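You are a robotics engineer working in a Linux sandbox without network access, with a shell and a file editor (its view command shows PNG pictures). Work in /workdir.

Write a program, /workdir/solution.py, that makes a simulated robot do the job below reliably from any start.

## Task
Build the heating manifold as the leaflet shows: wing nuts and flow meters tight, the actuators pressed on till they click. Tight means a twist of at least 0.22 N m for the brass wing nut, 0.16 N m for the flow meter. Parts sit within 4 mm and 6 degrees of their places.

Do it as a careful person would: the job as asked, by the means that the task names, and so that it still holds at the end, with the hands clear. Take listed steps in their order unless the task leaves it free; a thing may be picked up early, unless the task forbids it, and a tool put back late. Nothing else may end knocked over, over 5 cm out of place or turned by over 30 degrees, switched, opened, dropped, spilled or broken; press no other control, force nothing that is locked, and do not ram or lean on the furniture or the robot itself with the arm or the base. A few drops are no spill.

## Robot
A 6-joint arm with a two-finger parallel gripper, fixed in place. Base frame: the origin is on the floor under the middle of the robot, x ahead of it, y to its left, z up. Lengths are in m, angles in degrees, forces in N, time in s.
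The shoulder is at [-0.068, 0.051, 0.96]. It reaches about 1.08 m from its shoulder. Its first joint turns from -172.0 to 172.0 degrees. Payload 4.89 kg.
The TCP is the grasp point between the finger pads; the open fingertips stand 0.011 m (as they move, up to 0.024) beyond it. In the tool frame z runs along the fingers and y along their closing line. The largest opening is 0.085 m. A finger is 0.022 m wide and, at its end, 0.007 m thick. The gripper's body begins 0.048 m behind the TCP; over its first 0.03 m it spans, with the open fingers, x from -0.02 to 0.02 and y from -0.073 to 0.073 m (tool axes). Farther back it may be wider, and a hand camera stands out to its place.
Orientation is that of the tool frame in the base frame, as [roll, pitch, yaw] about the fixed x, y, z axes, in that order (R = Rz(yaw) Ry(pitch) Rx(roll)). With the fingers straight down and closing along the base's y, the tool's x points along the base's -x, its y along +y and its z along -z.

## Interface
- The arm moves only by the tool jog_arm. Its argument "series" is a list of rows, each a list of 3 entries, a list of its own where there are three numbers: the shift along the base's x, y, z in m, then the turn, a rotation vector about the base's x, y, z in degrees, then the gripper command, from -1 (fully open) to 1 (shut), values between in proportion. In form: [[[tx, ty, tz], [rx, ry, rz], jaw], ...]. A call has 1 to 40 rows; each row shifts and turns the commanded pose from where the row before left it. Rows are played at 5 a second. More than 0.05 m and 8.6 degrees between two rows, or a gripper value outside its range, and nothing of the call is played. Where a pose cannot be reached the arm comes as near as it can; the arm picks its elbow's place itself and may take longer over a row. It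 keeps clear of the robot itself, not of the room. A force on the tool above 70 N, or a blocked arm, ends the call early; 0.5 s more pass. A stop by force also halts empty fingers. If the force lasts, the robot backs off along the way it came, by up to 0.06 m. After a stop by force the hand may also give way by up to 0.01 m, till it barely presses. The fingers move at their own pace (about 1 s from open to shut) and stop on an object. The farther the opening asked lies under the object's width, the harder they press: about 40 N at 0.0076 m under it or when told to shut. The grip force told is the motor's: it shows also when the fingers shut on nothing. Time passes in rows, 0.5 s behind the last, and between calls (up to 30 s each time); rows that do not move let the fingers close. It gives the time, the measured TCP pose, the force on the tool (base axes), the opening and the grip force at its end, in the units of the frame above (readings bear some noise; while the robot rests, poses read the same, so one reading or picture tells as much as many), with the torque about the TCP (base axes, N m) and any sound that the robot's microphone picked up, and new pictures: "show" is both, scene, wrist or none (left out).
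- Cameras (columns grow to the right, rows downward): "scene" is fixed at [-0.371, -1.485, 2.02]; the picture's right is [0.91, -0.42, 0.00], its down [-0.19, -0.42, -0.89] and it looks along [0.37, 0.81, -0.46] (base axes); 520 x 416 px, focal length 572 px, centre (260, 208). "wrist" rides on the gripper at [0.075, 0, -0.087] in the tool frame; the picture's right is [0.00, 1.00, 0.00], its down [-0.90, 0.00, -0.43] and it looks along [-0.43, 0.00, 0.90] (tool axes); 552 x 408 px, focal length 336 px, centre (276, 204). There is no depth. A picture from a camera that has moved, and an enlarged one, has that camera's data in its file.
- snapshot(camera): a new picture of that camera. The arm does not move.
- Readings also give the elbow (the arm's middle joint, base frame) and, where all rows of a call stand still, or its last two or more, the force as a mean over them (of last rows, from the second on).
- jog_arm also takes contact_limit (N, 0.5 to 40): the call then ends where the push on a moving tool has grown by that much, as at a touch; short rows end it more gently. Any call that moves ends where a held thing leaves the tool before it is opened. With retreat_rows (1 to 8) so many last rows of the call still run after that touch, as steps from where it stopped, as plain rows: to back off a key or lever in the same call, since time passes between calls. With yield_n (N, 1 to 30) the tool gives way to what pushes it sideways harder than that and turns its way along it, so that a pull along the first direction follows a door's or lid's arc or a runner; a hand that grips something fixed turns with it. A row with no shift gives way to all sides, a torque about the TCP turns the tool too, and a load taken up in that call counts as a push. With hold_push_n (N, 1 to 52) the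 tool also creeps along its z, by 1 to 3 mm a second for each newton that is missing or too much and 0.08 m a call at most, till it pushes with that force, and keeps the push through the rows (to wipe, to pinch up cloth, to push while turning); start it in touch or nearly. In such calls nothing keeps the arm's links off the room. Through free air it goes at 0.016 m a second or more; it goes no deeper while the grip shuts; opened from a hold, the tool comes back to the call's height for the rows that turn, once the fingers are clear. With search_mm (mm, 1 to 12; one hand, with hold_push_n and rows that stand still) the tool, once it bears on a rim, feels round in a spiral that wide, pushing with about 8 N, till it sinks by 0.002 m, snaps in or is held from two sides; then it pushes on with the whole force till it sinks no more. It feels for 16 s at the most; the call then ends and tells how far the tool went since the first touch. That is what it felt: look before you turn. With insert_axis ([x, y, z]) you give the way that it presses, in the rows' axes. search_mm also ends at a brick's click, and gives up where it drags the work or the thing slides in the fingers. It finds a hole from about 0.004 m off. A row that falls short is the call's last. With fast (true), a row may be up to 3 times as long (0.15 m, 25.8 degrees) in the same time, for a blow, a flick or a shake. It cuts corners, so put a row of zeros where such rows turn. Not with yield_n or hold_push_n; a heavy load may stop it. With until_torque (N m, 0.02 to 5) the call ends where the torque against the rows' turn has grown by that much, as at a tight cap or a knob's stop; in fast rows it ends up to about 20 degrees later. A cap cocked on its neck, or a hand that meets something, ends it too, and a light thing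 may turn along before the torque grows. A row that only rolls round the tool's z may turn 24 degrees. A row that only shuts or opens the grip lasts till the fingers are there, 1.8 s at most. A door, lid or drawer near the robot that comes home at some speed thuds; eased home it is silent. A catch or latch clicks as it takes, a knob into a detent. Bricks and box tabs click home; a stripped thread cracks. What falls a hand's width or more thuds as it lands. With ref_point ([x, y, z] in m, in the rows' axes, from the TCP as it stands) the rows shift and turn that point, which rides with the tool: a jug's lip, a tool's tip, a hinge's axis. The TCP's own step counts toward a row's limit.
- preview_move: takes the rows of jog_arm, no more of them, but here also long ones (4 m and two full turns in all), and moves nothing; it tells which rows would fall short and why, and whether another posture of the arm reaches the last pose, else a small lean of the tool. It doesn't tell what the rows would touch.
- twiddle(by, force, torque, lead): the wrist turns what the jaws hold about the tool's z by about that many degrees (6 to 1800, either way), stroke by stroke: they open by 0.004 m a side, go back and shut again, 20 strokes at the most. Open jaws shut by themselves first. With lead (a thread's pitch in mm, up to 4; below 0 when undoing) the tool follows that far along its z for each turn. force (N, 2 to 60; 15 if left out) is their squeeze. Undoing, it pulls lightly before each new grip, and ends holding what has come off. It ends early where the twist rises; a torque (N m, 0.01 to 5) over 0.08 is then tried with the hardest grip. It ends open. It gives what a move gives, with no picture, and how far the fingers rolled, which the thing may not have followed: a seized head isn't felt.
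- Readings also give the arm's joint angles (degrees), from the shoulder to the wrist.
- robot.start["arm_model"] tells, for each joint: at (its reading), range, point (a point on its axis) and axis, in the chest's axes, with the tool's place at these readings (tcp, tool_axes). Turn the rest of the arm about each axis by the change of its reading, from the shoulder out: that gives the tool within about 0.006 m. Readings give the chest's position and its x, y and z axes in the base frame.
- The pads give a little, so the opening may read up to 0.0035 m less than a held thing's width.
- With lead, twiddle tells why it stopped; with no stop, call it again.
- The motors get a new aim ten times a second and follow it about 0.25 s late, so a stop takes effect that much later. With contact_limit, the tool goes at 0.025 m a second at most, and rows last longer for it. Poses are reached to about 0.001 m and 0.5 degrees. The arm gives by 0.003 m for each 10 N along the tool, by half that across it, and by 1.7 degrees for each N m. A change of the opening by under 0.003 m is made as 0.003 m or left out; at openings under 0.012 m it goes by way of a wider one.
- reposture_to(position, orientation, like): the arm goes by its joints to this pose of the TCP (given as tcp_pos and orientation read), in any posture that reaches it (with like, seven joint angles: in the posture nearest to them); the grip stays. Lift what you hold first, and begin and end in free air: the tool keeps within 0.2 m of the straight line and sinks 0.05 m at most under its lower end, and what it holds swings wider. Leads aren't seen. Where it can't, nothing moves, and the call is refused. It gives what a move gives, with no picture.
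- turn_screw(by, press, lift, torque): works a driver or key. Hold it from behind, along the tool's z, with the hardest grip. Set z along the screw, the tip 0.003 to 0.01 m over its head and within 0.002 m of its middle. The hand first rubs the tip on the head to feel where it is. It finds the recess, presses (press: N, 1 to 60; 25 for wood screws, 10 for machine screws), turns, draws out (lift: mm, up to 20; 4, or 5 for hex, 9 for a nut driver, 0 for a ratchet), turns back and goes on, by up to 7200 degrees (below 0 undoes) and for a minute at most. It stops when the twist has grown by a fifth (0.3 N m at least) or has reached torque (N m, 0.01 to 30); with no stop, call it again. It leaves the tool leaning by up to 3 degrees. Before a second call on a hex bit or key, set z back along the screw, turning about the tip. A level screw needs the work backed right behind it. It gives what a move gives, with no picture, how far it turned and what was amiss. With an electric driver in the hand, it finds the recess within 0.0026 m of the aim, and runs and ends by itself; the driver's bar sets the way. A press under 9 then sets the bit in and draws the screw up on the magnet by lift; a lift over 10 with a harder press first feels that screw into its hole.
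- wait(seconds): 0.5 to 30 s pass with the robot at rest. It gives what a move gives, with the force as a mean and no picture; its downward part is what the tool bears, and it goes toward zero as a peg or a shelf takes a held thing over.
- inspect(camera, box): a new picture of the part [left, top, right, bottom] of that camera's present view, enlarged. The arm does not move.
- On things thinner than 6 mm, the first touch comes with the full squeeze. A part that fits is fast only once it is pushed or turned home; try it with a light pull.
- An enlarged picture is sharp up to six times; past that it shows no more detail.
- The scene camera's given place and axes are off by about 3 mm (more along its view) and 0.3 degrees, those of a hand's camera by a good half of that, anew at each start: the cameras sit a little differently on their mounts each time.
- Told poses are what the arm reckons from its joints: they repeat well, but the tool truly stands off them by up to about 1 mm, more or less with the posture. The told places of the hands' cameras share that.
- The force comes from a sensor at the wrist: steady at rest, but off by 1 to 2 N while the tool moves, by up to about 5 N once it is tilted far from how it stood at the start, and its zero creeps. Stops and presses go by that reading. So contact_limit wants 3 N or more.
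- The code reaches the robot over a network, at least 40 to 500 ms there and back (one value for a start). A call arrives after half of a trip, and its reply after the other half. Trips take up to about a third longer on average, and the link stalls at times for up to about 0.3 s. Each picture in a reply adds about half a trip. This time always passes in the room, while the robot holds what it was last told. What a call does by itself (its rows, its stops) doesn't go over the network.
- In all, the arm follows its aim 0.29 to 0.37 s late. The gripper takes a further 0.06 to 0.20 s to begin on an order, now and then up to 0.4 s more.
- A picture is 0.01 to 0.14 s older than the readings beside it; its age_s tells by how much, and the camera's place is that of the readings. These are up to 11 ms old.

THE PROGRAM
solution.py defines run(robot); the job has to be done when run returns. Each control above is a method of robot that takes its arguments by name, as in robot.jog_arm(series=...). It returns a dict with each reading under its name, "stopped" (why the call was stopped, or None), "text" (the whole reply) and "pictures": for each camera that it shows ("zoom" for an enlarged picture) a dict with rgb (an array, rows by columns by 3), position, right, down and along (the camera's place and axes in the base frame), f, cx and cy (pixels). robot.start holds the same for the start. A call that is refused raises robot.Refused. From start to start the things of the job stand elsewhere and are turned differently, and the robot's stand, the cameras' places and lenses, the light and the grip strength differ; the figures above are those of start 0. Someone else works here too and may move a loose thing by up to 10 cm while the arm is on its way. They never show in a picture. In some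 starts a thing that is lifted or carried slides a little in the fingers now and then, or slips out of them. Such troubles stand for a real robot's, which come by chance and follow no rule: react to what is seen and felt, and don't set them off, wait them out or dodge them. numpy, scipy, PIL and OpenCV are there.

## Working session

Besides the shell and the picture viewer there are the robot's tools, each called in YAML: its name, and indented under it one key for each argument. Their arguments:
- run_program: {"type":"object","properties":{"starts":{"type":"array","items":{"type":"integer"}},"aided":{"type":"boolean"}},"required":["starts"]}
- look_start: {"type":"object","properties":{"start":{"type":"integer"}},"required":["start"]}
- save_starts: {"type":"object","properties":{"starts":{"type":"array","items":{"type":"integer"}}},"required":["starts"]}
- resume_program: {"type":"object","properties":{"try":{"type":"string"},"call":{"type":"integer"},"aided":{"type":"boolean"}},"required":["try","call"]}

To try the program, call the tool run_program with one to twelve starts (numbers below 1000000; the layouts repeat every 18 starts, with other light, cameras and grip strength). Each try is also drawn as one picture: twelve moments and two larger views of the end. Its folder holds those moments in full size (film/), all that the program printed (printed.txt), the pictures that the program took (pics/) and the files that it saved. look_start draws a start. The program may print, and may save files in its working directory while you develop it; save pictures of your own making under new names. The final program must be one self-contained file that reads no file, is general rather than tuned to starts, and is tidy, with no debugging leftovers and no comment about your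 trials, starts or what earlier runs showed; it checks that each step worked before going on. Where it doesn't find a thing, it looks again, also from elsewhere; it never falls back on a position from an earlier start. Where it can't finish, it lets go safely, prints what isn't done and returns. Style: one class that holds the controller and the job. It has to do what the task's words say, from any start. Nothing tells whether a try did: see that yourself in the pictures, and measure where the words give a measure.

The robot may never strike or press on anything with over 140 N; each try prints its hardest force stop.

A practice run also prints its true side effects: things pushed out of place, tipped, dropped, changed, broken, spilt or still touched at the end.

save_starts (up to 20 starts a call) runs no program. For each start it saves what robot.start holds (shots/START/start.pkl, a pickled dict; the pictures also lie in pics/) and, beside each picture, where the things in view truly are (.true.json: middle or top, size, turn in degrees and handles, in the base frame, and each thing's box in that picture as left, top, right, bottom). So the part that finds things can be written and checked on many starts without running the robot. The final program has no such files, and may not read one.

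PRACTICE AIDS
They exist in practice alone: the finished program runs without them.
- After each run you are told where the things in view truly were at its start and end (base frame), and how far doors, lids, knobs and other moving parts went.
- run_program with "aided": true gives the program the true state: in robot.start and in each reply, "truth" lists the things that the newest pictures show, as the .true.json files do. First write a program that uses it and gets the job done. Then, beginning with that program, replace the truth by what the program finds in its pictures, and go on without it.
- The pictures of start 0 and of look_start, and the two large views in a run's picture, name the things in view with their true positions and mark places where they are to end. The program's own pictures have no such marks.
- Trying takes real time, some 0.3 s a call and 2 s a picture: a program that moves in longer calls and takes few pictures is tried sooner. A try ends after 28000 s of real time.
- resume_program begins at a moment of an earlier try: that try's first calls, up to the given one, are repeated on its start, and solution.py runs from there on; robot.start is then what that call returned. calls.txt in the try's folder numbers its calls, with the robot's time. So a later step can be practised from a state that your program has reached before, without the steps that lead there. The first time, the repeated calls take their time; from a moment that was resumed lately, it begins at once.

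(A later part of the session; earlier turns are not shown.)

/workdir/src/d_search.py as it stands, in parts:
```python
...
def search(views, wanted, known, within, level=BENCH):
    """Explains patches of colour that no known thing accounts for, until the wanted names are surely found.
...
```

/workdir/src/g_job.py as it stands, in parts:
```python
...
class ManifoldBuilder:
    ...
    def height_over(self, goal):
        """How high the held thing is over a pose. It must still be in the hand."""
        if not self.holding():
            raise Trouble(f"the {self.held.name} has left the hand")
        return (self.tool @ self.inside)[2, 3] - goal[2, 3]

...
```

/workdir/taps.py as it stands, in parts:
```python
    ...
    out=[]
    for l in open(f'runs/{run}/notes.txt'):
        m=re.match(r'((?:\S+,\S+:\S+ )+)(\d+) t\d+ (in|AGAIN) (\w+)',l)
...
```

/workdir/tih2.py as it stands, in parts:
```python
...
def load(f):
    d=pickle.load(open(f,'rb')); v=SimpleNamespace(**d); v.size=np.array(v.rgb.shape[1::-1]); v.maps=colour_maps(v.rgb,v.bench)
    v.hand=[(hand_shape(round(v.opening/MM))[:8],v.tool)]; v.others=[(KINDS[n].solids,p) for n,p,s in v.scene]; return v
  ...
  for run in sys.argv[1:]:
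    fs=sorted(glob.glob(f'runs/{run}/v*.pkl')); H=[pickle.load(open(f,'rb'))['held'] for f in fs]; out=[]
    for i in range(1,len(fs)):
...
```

run_program:
  starts: [1,2,8,11,12,13,15,17]
  aided: true

```text
start 1: the program ran to its end; ended at 1117 s after 452 calls; force stops 0; side effects: none; picture: runs/029_start1/film.png
truly, at the start (base frame, m): manifold frame middle [0.589, 0.505, 0.785], turned -44.0 degrees; flow bar middle [0.427, 0.361, 0.78], turned -45.0 degrees; return bar middle [0.482, 0.416, 0.78], turned -45.0 degrees; bar clamp middle [0.981, 0.418, 0.75], turned 48.0 degrees; bar clamp middle [0.596, 0.132, 0.75], turned -135.0 degrees; lock ring middle [0.401, 0.884, 0.747], turned -110.0 degrees; lock ring middle [0.499, 0.75, 0.747], turned -92.0 degrees; lock ring middle [0.319, 0.632, 0.747], turned 65.0 degrees; lock ring middle [0.242, 0.627, 0.747], turned 178.0 degrees; brass wing nut middle [0.703, 0.156, 0.748], turned 64.0 degrees; brass wing nut middle [0.769, 0.508, 0.748], turned -23.0 degrees; flow meter middle [0.426, 0.787, 0.752], turned -83.0 degrees; valve actuator middle [0.629, 0.206, 0.761], turned -117.0 degrees; flow meter middle [0.277, 0.545, 0.752], turned 1.0 degrees; valve actuator middle [0.743, 0.327, 0.761], turned 44.0 degrees; flow meter middle [0.183, 0.68, 0.752], turned 49.0 degrees
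truly, at the end (base frame, m): manifold frame middle [0.589, 0.505, 0.785], turned -44.0 degrees; flow bar middle [0.608, 0.549, 0.794], turned -44.0 degrees; return bar middle [0.545, 0.486, 0.794], turned -44.0 degrees; bar clamp middle [0.756, 0.288, 0.75], turned -95.0 degrees; bar clamp middle [0.492, 0.6, 0.809], turned 136.0 degrees; lock ring middle [0.401, 0.884, 0.747], turned -110.0 degrees; lock ring middle [0.499, 0.75, 0.747], turned -92.0 degrees; lock ring middle [0.319, 0.632, 0.747], turned 65.0 degrees; lock ring middle [0.242, 0.627, 0.747], turned 178.0 degrees; brass wing nut middle [0.492, 0.599, 0.83], turned -36.0 degrees; flow meter middle [0.426, 0.787, 0.752], turned -83.0 degrees; valve actuator middle [0.629, 0.206, 0.761], turned -117.0 degrees; flow meter middle [0.277, 0.545, 0.752], turned 1.0 degrees; valve actuator middle [0.641, 0.121, 0.762], turned -48.0 degrees; valve actuator middle [0.888, 0.251, 0.761], turned -50.0 degrees; flow meter middle [0.449, 0.95, 0.752], turned 58.0 degrees
244 t543 GAVEUP clamp the fingers missed the clamp
388 t896 GAVEUP meter no meter can be taken
452 t1116 GAVEUP meter no meter can be taken
EXC Trouble('no meter can be taken')

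start 2: the program ran to its end; ended at 1512 s after 659 calls; force stops 0; side effects: none; picture: runs/029_start2/film.png
truly, at the start (base frame, m): manifold frame middle [0.565, 0.611, 0.785], turned -45.0 degrees; flow bar middle [0.386, 0.478, 0.78], turned -48.0 degrees; return bar middle [0.443, 0.53, 0.78], turned -48.0 degrees; bar clamp middle [0.908, 0.532, 0.75], turned 19.0 degrees; bar clamp middle [0.703, 0.301, 0.75], turned -46.0 degrees; lock ring middle [0.128, 0.723, 0.747], turned 84.0 degrees; lock ring middle [0.11, 0.792, 0.747], turned -76.0 degrees; lock ring middle [0.627, 0.733, 0.747], turned -112.0 degrees; lock ring middle [0.193, 0.765, 0.747], turned -122.0 degrees; brass wing nut middle [0.608, 0.29, 0.748], turned -62.0 degrees; brass wing nut middle [0.537, 0.304, 0.748], turned 2.0 degrees; flow meter middle [0.255, 0.715, 0.752], turned -177.0 degrees; valve actuator middle [0.791, 0.254, 0.761], turned 35.0 degrees; flow meter middle [0.515, 0.843, 0.752], turned -30.0 degrees; valve actuator middle [0.685, 0.191, 0.761], turned -56.0 degrees; flow meter middle [0.169, 0.906, 0.752], turned 31.0 degrees
truly, at the end (base frame, m): manifold frame middle [0.565, 0.611, 0.785], turned -45.0 degrees; flow bar middle [0.585, 0.654, 0.794], turned -45.0 degrees; return bar middle [0.52, 0.591, 0.794], turned -45.0 degrees; bar clamp middle [0.66, 0.516, 0.82], turned -46.0 degrees; bar clamp middle [0.47, 0.708, 0.82], turned 135.0 degrees; lock ring middle [0.128, 0.723, 0.747], turned 84.0 degrees; lock ring middle [0.11, 0.792, 0.747], turned -76.0 degrees; lock ring middle [0.627, 0.733, 0.747], turned -112.0 degrees; lock ring middle [0.193, 0.765, 0.747], turned -122.0 degrees; brass wing nut middle [0.66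, 0.515, 0.83], turned -27.0 degrees; brass wing nut middle [0.47, 0.706, 0.83], turned 153.0 degrees; flow meter middle [0.255, 0.715, 0.752], turned -177.0 degrees; valve actuator middle [0.302, 0.641, 0.762], turned -171.0 degrees; flow meter middle [0.49, 0.666, 0.759], turned -27.0 degrees; valve actuator middle [0.685, 0.191, 0.761], turned -56.0 degrees; flow meter middle [0.166, 0.911, 0.752], turned 104.0 degrees
543 t1231 GAVEUP meter no meter can be taken
599 t1365 GAVEUP meter there is no viewpoint
659 t1512 GAVEUP meter there is no viewpoint
EXC Trouble('there is no viewpoint')

start 8: the program ran to its end; ended at 8248 s after 3488 calls; force stops 0; side effects: none; picture: runs/029_start8/film.png
truly, at the start (base frame, m): manifold frame middle [0.576, 0.576, 0.785], turned -45.0 degrees; flow bar middle [0.434, 0.408, 0.78], turned -47.0 degrees; return bar middle [0.491, 0.461, 0.78], turned -47.0 degrees; bar clamp middle [0.62, 0.174, 0.75], turned -137.0 degrees; bar clamp middle [0.753, 0.19, 0.75], turned 152.0 degrees; lock ring middle [0.268, 0.602, 0.747], turned 150.0 degrees; lock ring middle [0.294, 0.731, 0.747], turned 84.0 degrees; lock ring middle [0.313, 0.665, 0.747], turned -159.0 degrees; lock ring middle [0.275, 0.806, 0.747], turned -128.0 degrees; brass wing nut middle [0.649, 0.264, 0.748], turned 88.0 degrees; brass wing nut middle [0.745, 0.293, 0.748], turned 101.0 degrees; flow meter middle [0.362, 0.691, 0.752], turned -52.0 degrees; valve actuator middle [0.777, 0.371, 0.761], turned 66.0 degrees; flow meter middle [0.365, 0.746, 0.751], turned -145.0 degrees; valve actuator middle [0.893, 0.433, 0.761], turned 73.0 degrees; flow meter middle [0.197, 0.878, 0.752], turned 79.0 degrees
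truly, at the end (base frame, m): manifold frame middle [0.576, 0.576, 0.785], turned -45.0 degrees; flow bar middle [0.597, 0.619, 0.794], turned -45.0 degrees; return bar middle [0.533, 0.557, 0.794], turned -45.0 degrees; bar clamp middle [0.481, 0.673, 0.809], turned 135.0 degrees; bar clamp middle [0.672, 0.481, 0.809], turned -45.0 degrees; lock ring middle [0.662, 0.555, 0.843], turned 113.0 degrees; lock ring middle [0.626, 0.59, 0.843], turned 46.0 degrees; lock ring middle [0.591, 0.625, 0.843], turned 159.0 degrees; lock ring middle [0.555, 0.661, 0.843], turned -180.0 degrees; brass wing nut middle [0.707, 0.356, 0.748], turned 51.0 degrees; brass wing nut middle [0.481, 0.672, 0.83], turned -78.0 degrees; flow meter middle [0.626, 0.59, 0.843], turned -149.0 degrees; valve actuator middle [0.356, 0.516, 0.761], turned -79.0 degrees; flow meter middle [0.591, 0.625, 0.843], turned -54.0 degrees; valve actuator middle [0.598, 0.492, 0.838], turned -54.0 degrees; flow meter middle [0.556, 0.66, 0.843], turned 166.0 degrees
2382 t5852 GAVEUP nut the nut is not where it was
3159 t7684 GAVEUP actuator the actuator did not click
DONE

start 11: the program ran to its end; ended at 2192 s after 1019 calls; force stops 0; side effects: none; picture: runs/029_start11/film.png
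truly, at the start (base frame, m): manifold frame middle [0.473, 0.575, 0.785], turned -47.0 degrees; flow bar middle [0.28, 0.466, 0.78], turned -45.0 degrees; return bar middle [0.335, 0.521, 0.78], turned -45.0 degrees; bar clamp middle [0.507, 0.294, 0.75], turned -40.0 degrees; bar clamp middle [0.536, 0.203, 0.75], turned 127.0 degrees; lock ring middle [0.138, 0.637, 0.747], turned -126.0 degrees; lock ring middle [0.335, 0.853, 0.747], turned -167.0 degrees; lock ring middle [0.051, 0.79, 0.747], turned -84.0 degrees; lock ring middle [0.249, 0.905, 0.747], turned 23.0 degrees; brass wing nut middle [0.669, 0.195, 0.748], turned -74.0 degrees; brass wing nut middle [0.627, 0.092, 0.748], turned -117.0 degrees; flow meter middle [0.312, 0.712, 0.752], turned -78.0 degrees; valve actuator middle [0.805, 0.442, 0.761], turned 19.0 degrees; flow meter middle [0.036, 0.696, 0.751], turned -71.0 degrees; valve actuator middle [0.723, 0.473, 0.761], turned 63.0 degrees; flow meter middle [0.059, 0.873, 0.752], turned -159.0 degrees
truly, at the end (base frame, m): manifold frame middle [0.473, 0.575, 0.785], turned -47.0 degrees; flow bar middle [0.494, 0.617, 0.794], turned -47.0 degrees; return bar middle [0.428, 0.557, 0.794], turned -47.0 degrees; bar clamp middle [0.38, 0.674, 0.809], turned 133.0 degrees; bar clamp middle [0.636, 0.303, 0.75], turned 168.0 degrees; lock ring middle [0.489, 0.623, 0.843], turned -161.0 degrees; lock ring middle [0.454, 0.659, 0.843], turned 155.0 degrees; lock ring middle [0.523, 0.587, 0.843], turned -135.0 degrees; lock ring middle [0.557, 0.55, 0.843], turned -24.0 degrees; brass wing nut middle [0.38, 0.673, 0.83], turned 57.0 degrees; flow meter middle [0.557, 0.55, 0.843], turned -97.0 degrees; valve actuator middle [0.49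, 0.49, 0.838], turned -71.0 degrees; flow meter middle [0.489, 0.623, 0.843], turned -103.0 degrees; valve actuator middle [0.456, 0.526, 0.838], turned 81.0 degrees; flow meter middle [0.455, 0.66, 0.843], turned -180.0 degrees; valve actuator middle [0.422, 0.563, 0.838], turned 54.0 degrees
517 t1041 GAVEUP clamp the fingers missed the clamp
DONE

start 12: the program ran to its end; ended at 1817 s after 726 calls; force stops 0; side effects: none; picture: runs/029_start12/film.png
truly, at the start (base frame, m): manifold frame middle [0.632, 0.431, 0.785], turned -44.0 degrees; flow bar middle [0.473, 0.254, 0.78], turned -36.0 degrees; return bar middle [0.519, 0.317, 0.78], turned -36.0 degrees; bar clamp middle [0.653, 0.118, 0.75], turned 134.0 degrees; bar clamp middle [0.718, 0.092, 0.75], turned -47.0 degrees; lock ring middle [0.215, 0.624, 0.747], turned 39.0 degrees; lock ring middle [0.239, 0.702, 0.747], turned -58.0 degrees; lock ring middle [0.502, 0.729, 0.747], turned 156.0 degrees; brass wing nut middle [0.702, -0.001, 0.748], turned -121.0 degrees; brass wing nut middle [0.777, 0.237, 0.748], turned 58.0 degrees; flow meter middle [0.278, 0.597, 0.752], turned 128.0 degrees; valve actuator middle [0.894, 0.104, 0.761], turned 98.0 degrees; flow meter middle [0.317, 0.472, 0.752], turned -47.0 degrees; valve actuator middle [1.035, 0.199, 0.761], turned -103.0 degrees; flow meter middle [0.241, 0.539, 0.752], turned 34.0 degrees; valve actuator middle [0.837, 0.297, 0.761], turned 129.0 degrees
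truly, at the end (base frame, m): manifold frame middle [0.632, 0.431, 0.785], turned -44.0 degrees; flow bar middle [0.651, 0.475, 0.794], turned -44.0 degrees; return bar middle [0.588, 0.411, 0.794], turned -44.0 degrees; bar clamp middle [0.73, 0.339, 0.809], turned -44.0 degrees; bar clamp middle [0.534, 0.525, 0.809], turned 136.0 degrees; lock ring middle [0.646, 0.481, 0.843], turned -95.0 degrees; lock ring middle [0.61, 0.515, 0.843], turned -112.0 degrees; flow meter middle [0.718, 0.412, 0.843], turned -142.0 degrees; valve actuator middle [0.894, 0.104, 0.761], turned 98.0 degrees; flow meter middle [0.682, 0.446, 0.843], turned -134.0 degrees; valve actuator middle [1.035, 0.199, 0.761], turned -103.0 degrees; flow meter middle [0.646, 0.481, 0.843], turned -133.0 degrees; valve actuator middle [0.837, 0.297, 0.761], turned 129.0 degrees; flow meter middle [0.609, 0.515, 0.843], turned 107.0 degrees; valve actuator middle [0.809, -0.016, 0.761], turned -148.0 degrees
335 t740 GAVEUP nut there is no viewpoint
662 t1556 GAVEUP ring no ring can be taken
726 t1816 GAVEUP ring no ring can be taken
EXC Trouble('no ring can be taken')

start 13: the program ran to its end; ended at 716 s after 364 calls; force stops 0; side effects: none; picture: runs/029_start13/film.png
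truly, at the start (base frame, m): manifold frame middle [0.456, 0.564, 0.785], turned 137.0 degrees; flow bar middle [0.323, 0.373, 0.78], turned -42.0 degrees; return bar middle [0.375, 0.431, 0.78], turned -42.0 degrees; bar clamp middle [0.639, 0.294, 0.75], turned -139.0 degrees; bar clamp middle [0.608, 0.206, 0.75], turned 34.0 degrees; brass wing nut middle [0.705, 0.117, 0.748], turned 90.0 degrees; brass wing nut middle [0.85, 0.302, 0.748], turned 109.0 degrees; valve actuator middle [0.756, 0.368, 0.761], turned -147.0 degrees; valve actuator middle [0.752, 0.223, 0.761], turned -92.0 degrees; valve actuator middle [0.815, 0.457, 0.761], turned -71.0 degrees; valve actuator middle [0.626, 0.404, 0.761], turned 19.0 degrees
truly, at the end (base frame, m): manifold frame middle [0.457, 0.564, 0.785], turned 137.0 degrees; flow bar middle [0.439, 0.52, 0.794], turned 137.0 degrees; return bar middle [0.407, 0.464, 0.764], turned -39.0 degrees; bar clamp middle [0.639, 0.294, 0.75], turned -139.0 degrees; bar clamp middle [0.608, 0.206, 0.75], turned 34.0 degrees; lock ring middle [-0.008, 0.791, 0.747], turned -54.0 degrees; lock ring middle [0.349, 0.912, 0.747], turned -7.0 degrees; flow meter middle [0.418, 0.87, 0.752], turned -1.0 degrees; valve actuator middle [0.756, 0.368, 0.761], turned -147.0 degrees; flow meter middle [0.295, 0.836, 0.752], turned -56.0 degrees; valve actuator middle [0.752, 0.223, 0.761], turned -92.0 degrees; flow meter middle [0.352, 0.797, 0.752], turned 148.0 degrees; valve actuator middle [0.815, 0.457, 0.761], turned -71.0 degrees; valve actuator middle [0.626, 0.404, 0.761], turned 19.0 degrees; meter holder middle [0.247, 0.799, 0.747], turned -45.0 degrees
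364 t715 GAVEUP return bar no return bar can be taken
EXC Trouble('no return bar can be taken')

start 15: the program ran to its end; ended at 2496 s after 1112 calls; force stops 0; side effects: none; picture: runs/029_start15/film.png
truly, at the start (base frame, m): manifold frame middle [0.47, 0.612, 0.785], turned -45.0 degrees; flow bar middle [0.301, 0.457, 0.78], turned -44.0 degrees; return bar middle [0.356, 0.513, 0.78], turned -44.0 degrees; bar clamp middle [0.652, 0.612, 0.75], turned -139.0 degrees; bar clamp middle [0.522, 0.303, 0.75], turned -57.0 degrees; brass wing nut middle [0.807, 0.496, 0.748], turned 65.0 degrees; brass wing nut middle [0.905, 0.507, 0.748], turned 93.0 degrees; valve actuator middle [0.682, 0.468, 0.761], turned -6.0 degrees; valve actuator middle [0.662, 0.295, 0.761], turned -149.0 degrees; valve actuator middle [0.585, 0.26, 0.761], turned 42.0 degrees; valve actuator middle [0.733, 0.337, 0.761], turned 112.0 degrees
truly, at the end (base frame, m): manifold frame middle [0.47, 0.611, 0.785], turned -45.0 degrees; flow bar middle [0.49, 0.655, 0.794], turned -45.0 degrees; return bar middle [0.425, 0.593, 0.794], turned -45.0 degrees; bar clamp middle [0.566, 0.517, 0.809], turned 135.0 degrees; bar clamp middle [0.375, 0.708, 0.809], turned 135.0 degrees; lock ring middle [0.449, 0.695, 0.843], turned 114.0 degrees; lock ring middle [0.519, 0.626, 0.843], turned 128.0 degrees; lock ring middle [0.484, 0.661, 0.843], turned -118.0 degrees; lock ring middle [0.555, 0.591, 0.843], turned 84.0 degrees; brass wing nut middle [0.375, 0.707, 0.83], turned -78.0 degrees; brass wing nut middle [0.566, 0.516, 0.83], turned 108.0 degrees; flow meter middle [0.52, 0.625, 0.843], turned -117.0 degrees; valve actuator middle [0.455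, 0.564, 0.839], turned -67.0 degrees; flow meter middle [0.449, 0.696, 0.843], turned -113.0 degrees; valve actuator middle [0.42, 0.599, 0.838], turned -68.0 degrees; flow meter middle [0.555, 0.59, 0.843], turned 124.0 degrees
962 t2285 GAVEUP actuator the fingers met something by the actuator
DONE

start 17: the program ran to its end; ended at 1984 s after 1099 calls; force stops 0; side effects: mf clamp1 is still touched; picture: runs/029_start17/film.png
truly, at the start (base frame, m): manifold frame middle [0.435, 0.576, 0.785], turned -45.0 degrees; flow bar middle [0.282, 0.433, 0.78], turned -45.0 degrees; return bar middle [0.337, 0.489, 0.78], turned -45.0 degrees; bar clamp middle [0.445, 0.209, 0.75], turned 36.0 degrees; bar clamp middle [0.595, 0.259, 0.75], turned -45.0 degrees; lock ring middle [0.35, 0.788, 0.747], turned -116.0 degrees; lock ring middle [0.057, 0.911, 0.747], turned -59.0 degrees; lock ring middle [-0.006, 0.681, 0.747], turned 116.0 degrees; brass wing nut middle [0.711, 0.365, 0.748], turned 151.0 degrees; brass wing nut middle [0.495, 0.309, 0.748], turned 142.0 degrees; flow meter middle [0.369, 0.917, 0.752], turned 98.0 degrees; valve actuator middle [0.645, 0.412, 0.761], turned 113.0 degrees; flow meter middle [0.431, 0.76, 0.752], turned 151.0 degrees; valve actuator middle [0.662, 0.536, 0.761], turned -28.0 degrees; valve actuator middle [0.633, 0.184, 0.761], turned -12.0 degrees; flow meter middle [0.103, 0.802, 0.752], turned -113.0 degrees
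truly, at the end (base frame, m): manifold frame middle [0.433, 0.576, 0.785], turned -44.0 degrees; flow bar middle [0.452, 0.618, 0.794], turned -44.0 degrees; return bar middle [0.389, 0.555, 0.794], turned -44.0 degrees; bar clamp middle [0.318, 0.63, 0.809], turned -75.0 degrees; bar clamp middle [0.562, 0.257, 0.755], turned 131.0 degrees; brass wing nut middle [0.711, 0.365, 0.748], turned 151.0 degrees; brass wing nut middle [0.495, 0.309, 0.748], turned 142.0 degrees; flow meter middle [0.369, 0.917, 0.752], turned 98.0 degrees; valve actuator middle [0.645, 0.412, 0.761], turned 113.0 degrees; flow meter middle [0.431, 0.76, 0.752], turned 151.0 degrees; valve actuator middle [0.662, 0.536, 0.761], turned -28.0 degrees; flow meter middle [0.133, 0.628, 0.752], turned -103.0 degrees; valve actuator middle [0.633, 0.184, 0.761], turned -12.0 degrees; valve actuator middle [0.782, 0.444, 0.761], turned 17.0 degrees; timber rest middle [0.322, 0.449, 0.75], turned -45.0 degrees
1094 t1975 GAVEUP clamp the clamp did not come down where it should
EXC Trouble('the clamp did not come down where it should')
```

```bash
cd /workdir && cat > drops.py <<'E'
# drops.py RUN.. : what followed each drop / slip
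import sys,re,pickle,glob,numpy as np
NM={'bar clamp':'clamp','lock ring':'ring','brass wing nut':'nut','flow meter':'meter','valve actuator':'actuator','flow bar':'flow bar','return bar':'return bar'}
for run in sys.argv[1:]:
    t=open(f'runs/{run}/notes.txt').read(); ev=re.findall(r'(?:^| )(\d+) t\d+ (DROP .*|TROUBLE .*|GAVEUP .*|STRAY .*|plan .*|in .*)',t,re.M)
    V={int(f.split('/v')[-1][:-4]):f for f in glob.glob(f'runs/{run}/v*.pkl')}; line=None
    for n,e in ev:
        n=int(n); slip='left the' in e
        if e.startswith('DROP') or slip:
            if line: print(line[:330])
            name=e.split()[1] if not slip else last
            def seen(ns):
                S=set()
                for k in ns:
                    d=pickle.load(open(V[k],'rb')); F=np.linalg.inv(d['scene'][0][1])
                    S|={(tuple(int(x) for x in (F@np.r_[q['centre'],1])[:3]*1e3),q.get('tilt',0)) for q in d['truth'] if NM.get(q['name'])==name}
                return S,d
            S,d=seen([k for k in sorted(V) if k>n][:7]); F=np.linalg.inv(d['scene'][0][1])
            b=pickle.load(open(V[max(k for k in V if k<=n)],'rb')); d0=pickle.load(open(V[min(k for k in V if k>n)],'rb'))
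            old=[(F@p)[:3,3]*1e3 for m,p,s in d0['scene'] if m==name]
            new=[s for s in S if all(np.linalg.norm(np.array(s[0])[:2]-o[:2])>(40 if name in('meter','actuator') else 15) for o in old)]
            line='%s %d %s -> %s:'%(run[4:],n,('SLIP '+name) if slip else re.sub(r'\.\d|\. |  +',' ',e[5:]).replace('  ',' '),str(new[:1])[2:-2])
        elif line:
            s=e.replace('TROUBLE ','!').replace('the ','').replace('fingers ','')
            s={'plan':lambda:s.split()[-3][0]+s.split()[-2],'STRAY':lambda:'S'+''.join(s.split()[-0:0])+re.search(r'0\.\d+',s)[0]}.get(s.split()[0],lambda:s[:22])()
            line+=' '+s+';'
            if e.startswith(('in ','GAVEUP')): print(re.sub(r'((?:[^;]+;){1,4}?)\1+',r'(\1)*',line)[:330]); line=None
        elif e.startswith(('TROUBLE','GAVEUP')): print('   ',run[4:],n,e[:70])
        if e.startswith('plan'): last=' '.join(e.split()[1:3]) if 'bar' in e else e.split()[3]
    if line: print(line[:330])
E
timeout 500 python3 drops.py 029_start1 029_start2 029_start11 029_start12 029_start13 029_start15 029_start17 029_start8 | cut -c1-330 | head -90
```

```text
    start1 76 TROUBLE the clamp is not where it was
    start1 113 TROUBLE the clamp is not where it was
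start1 139 clamp 5/15 [244 -68 65 ] -> (245, -52, 9), 90: !dropped; S12;( R0;)* f0; !missed clamp; GAVEUP clamp missed cl;
start1 309 meter 20/24 [-92 37 145 ] -> (-48, -4, 18), 98: !dropped; S0.6224757;( !no meter can be taken;)* GAVEUP meter no meter ;
    start1 389 TROUBLE no meter can be taken
    start1 396 TROUBLE no meter can be taken
    start1 403 TROUBLE no meter can be taken
    start1 410 TROUBLE no meter can be taken
    start1 417 TROUBLE no meter can be taken
    start1 424 TROUBLE no meter can be taken
    start1 431 TROUBLE no meter can be taken
    start1 438 TROUBLE no meter can be taken
    start1 445 TROUBLE no meter can be taken
    start1 452 TROUBLE no meter can be taken
    start1 452 GAVEUP meter no meter can be taken
start2 41 meter 0/14 [-198 122 46 ] -> (-195, 135, 11), 98: !dropped; f0; in flow bar;
start2 97 clamp 4/30 [ 239 -121 92 ] -> (256, -160, 9), 180: !dropped;( S0;)*( f15;)* in clamp;
start2 154 clamp 13/19 [307 -65 45 ] -> : !dropped;( S0;)* R0;( f0;)* in clamp;
start2 228 nut 4/27 [ 152 -170 63 ] -> (196, -215, 6), 119: !dropped;( f45;)* f60; in nut;
start2 334 SLIP nut -> (279, -173, 10), 0: f0; in nut;
    start2 409 TROUBLE the meter is not where it was
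start2 464 meter 28/36 [-55 4 146 ] -> (-91, -13, 18), 98: !dropped; S0.6768236;( !no meter can be taken;)* GAVEUP meter no meter ;
    start2 544 TROUBLE no meter can be taken
    start2 547 TROUBLE there is no viewpoint
    start2 554 TROUBLE no meter can be taken
    start2 561 TROUBLE no meter can be taken
    start2 568 TROUBLE no meter can be taken
    start2 575 TROUBLE no meter can be taken
    start2 582 TROUBLE no meter can be taken
    start2 589 TROUBLE no meter can be taken
    start2 596 TROUBLE no meter can be taken
    start2 599 TROUBLE there is no viewpoint
    start2 599 GAVEUP meter there is no viewpoint
    start2 600 TROUBLE no meter can be taken
    start2 607 TROUBLE no meter can be taken
    start2 614 TROUBLE no meter can be taken
    start2 621 TROUBLE no meter can be taken
    start2 628 TROUBLE no meter can be taken
    start2 635 TROUBLE no meter can be taken
    start2 642 TROUBLE no meter can be taken
    start2 649 TROUBLE no meter can be taken
    start2 656 TROUBLE no meter can be taken
    start2 659 TROUBLE there is no viewpoint
    start2 659 GAVEUP meter there is no viewpoint
    start11 80 TROUBLE the fingers missed the clamp
start11 98 clamp 21/30 [191 -35 92 ] -> (249, -77, 9), 90: !dropped;( R0;)* !missed clamp;( R0;)* !no clamp got to its s;( S0; R0; R0;)*( R0;)* !no clamp got to its s;( R0;)* f0; !missed clamp; GAVEUP clamp missed cl;
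start11 864 actuator 26/30 [-24 -45 163 ] -> : !dropped; f48; in actuator;
start11 900 actuator 13/26 [ 172 -143 68 ] -> (94, -85, 27), 91: !dropped; S0.6776342; R0; f39; in actuator;
start12 100 nut 25/35 [ -96 -128 76 ] -> (-135, 0, 97), 0: !dropped; f0; in nut;
start12 178 SLIP nut -> (105, -37, 17), 0:( !there is no viewpoint;)* GAVEUP nut there is no;
start12 554 ring 15/18 [-24 45 166 ] -> : !dropped; f0; in ring;
start12 583 ring 28/32 [ 16 28 155 ] -> : !dropped; S0.66581714;( !no ring can be taken;)* GAVEUP ring no ring ca;
    start12 663 TROUBLE no ring can be taken
    start12 670 TROUBLE no ring can be taken
    start12 677 TROUBLE no ring can be taken
    start12 684 TROUBLE no ring can be taken
    start12 691 TROUBLE no ring can be taken
    start12 698 TROUBLE no ring can be taken
    start12 705 TROUBLE no ring can be taken
    start12 712 TROUBLE no ring can be taken
    start12 719 TROUBLE no ring can be taken
    start12 726 TROUBLE no ring can be taken
    start12 726 GAVEUP ring no ring can be taken
    start13 51 TROUBLE the fingers met something by the return bar
    start13 150 TROUBLE no return bar can be taken
    start13 257 TROUBLE no return bar can be taken
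    start13 364 TROUBLE no return bar can be taken
    start13 364 GAVEUP return bar no return bar can be taken
start15 168 nut 18/22 [265 -53 43 ] -> (350, 177, 6), 119: !dropped; f30; S8; f37; S0; f0; !nut is not where it w; f0; in nut;
start15 282 SLIP meter -> (-291, 93, 11), 98: f37; in meter;
start15 434 meter 16/20 [-211 -135 66 ] -> (-308, -82, 11), 98: !dropped; f38; in meter;
start15 525 ring 4/33 [-330 -63 41 ] -> (-344, -115, 6), 180: !dropped; f0; in ring;
start15 614 actuator 36/38 [ 24 -44 129 ] -> (23, -45, 98), 0: !dropped; S0.46971023; f17; !actuator is not where; S0.47378564; f23; !met something by actu; S0.45158044; f23; !met something by actu; S0.4849875; f21; !actuator is not where; S0.49235976; f25; f24; !met something by actu; S0.48285785; f27; !actuator is not where; S
start17 66 clamp 26/29 [-135 0 112 ] -> (-122, -46, 68), 0: !dropped; f0;( !clamp did not go into; f15;)* !clamp did not go into; !clamp did not come do; f15; !clamp did not go into;( !clamp did not come do;)* GAVEUP clamp clamp did;
start8 93 nut 15/27 [ -17 -122 85 ] -> (-43, -129, 7), 90: !dropped; S15;( f0;)* in nut;
start8 220 nut 13/17 [152 -5 113 ] -> (211, -7, 10), 180: !dropped; S0.7461789;( S0;)* R0; S0.75268924; R0; S0.75566334; R0; S0.69552654; R0; S0.7371487; R0; S0.71857136; R0; S0.73607266; !no nut got to its sea; R0; S0.7475299; R0; S0.74832135; R0; S0.72066224; R0; S0.7340749; R0; S0.7447173; R0; S0.74413425; R0; S0.7414541; R0;
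start8 2390 meter 24/35 [-103 -51 139 ] -> (-124, -123, 11), 98: !dropped; S0; f45; in meter;
start8 2467 meter 15/34 [-88 -61 116 ] -> : !dropped; S0.7465751; S0; f38; in meter;
start8 2637 meter 13/17 [-163 -137 49 ] -> (-209, -181, 11), 98: !dropped; f46; in meter;
start8 2756 actuator 22/24 [-74 -45 129 ] -> (-76, -45, 98), 0: !dropped;( !there is no viewpoint;)* S0.46041623; f23; in actuator;
    start8 3105 TROUBLE the actuator did not click
    start8 3123 TROUBLE the actuator did not click
    start8 3141 TROUBLE the actuator did not click
    start8 3159 TROUBLE the actuator did not click
    start8 3159 GAVEUP actuator the actuator did not click
    start8 3372 TROUBLE the actuator did not go into its seat
    start8 3416 TROUBLE the actuator is not where it was
```

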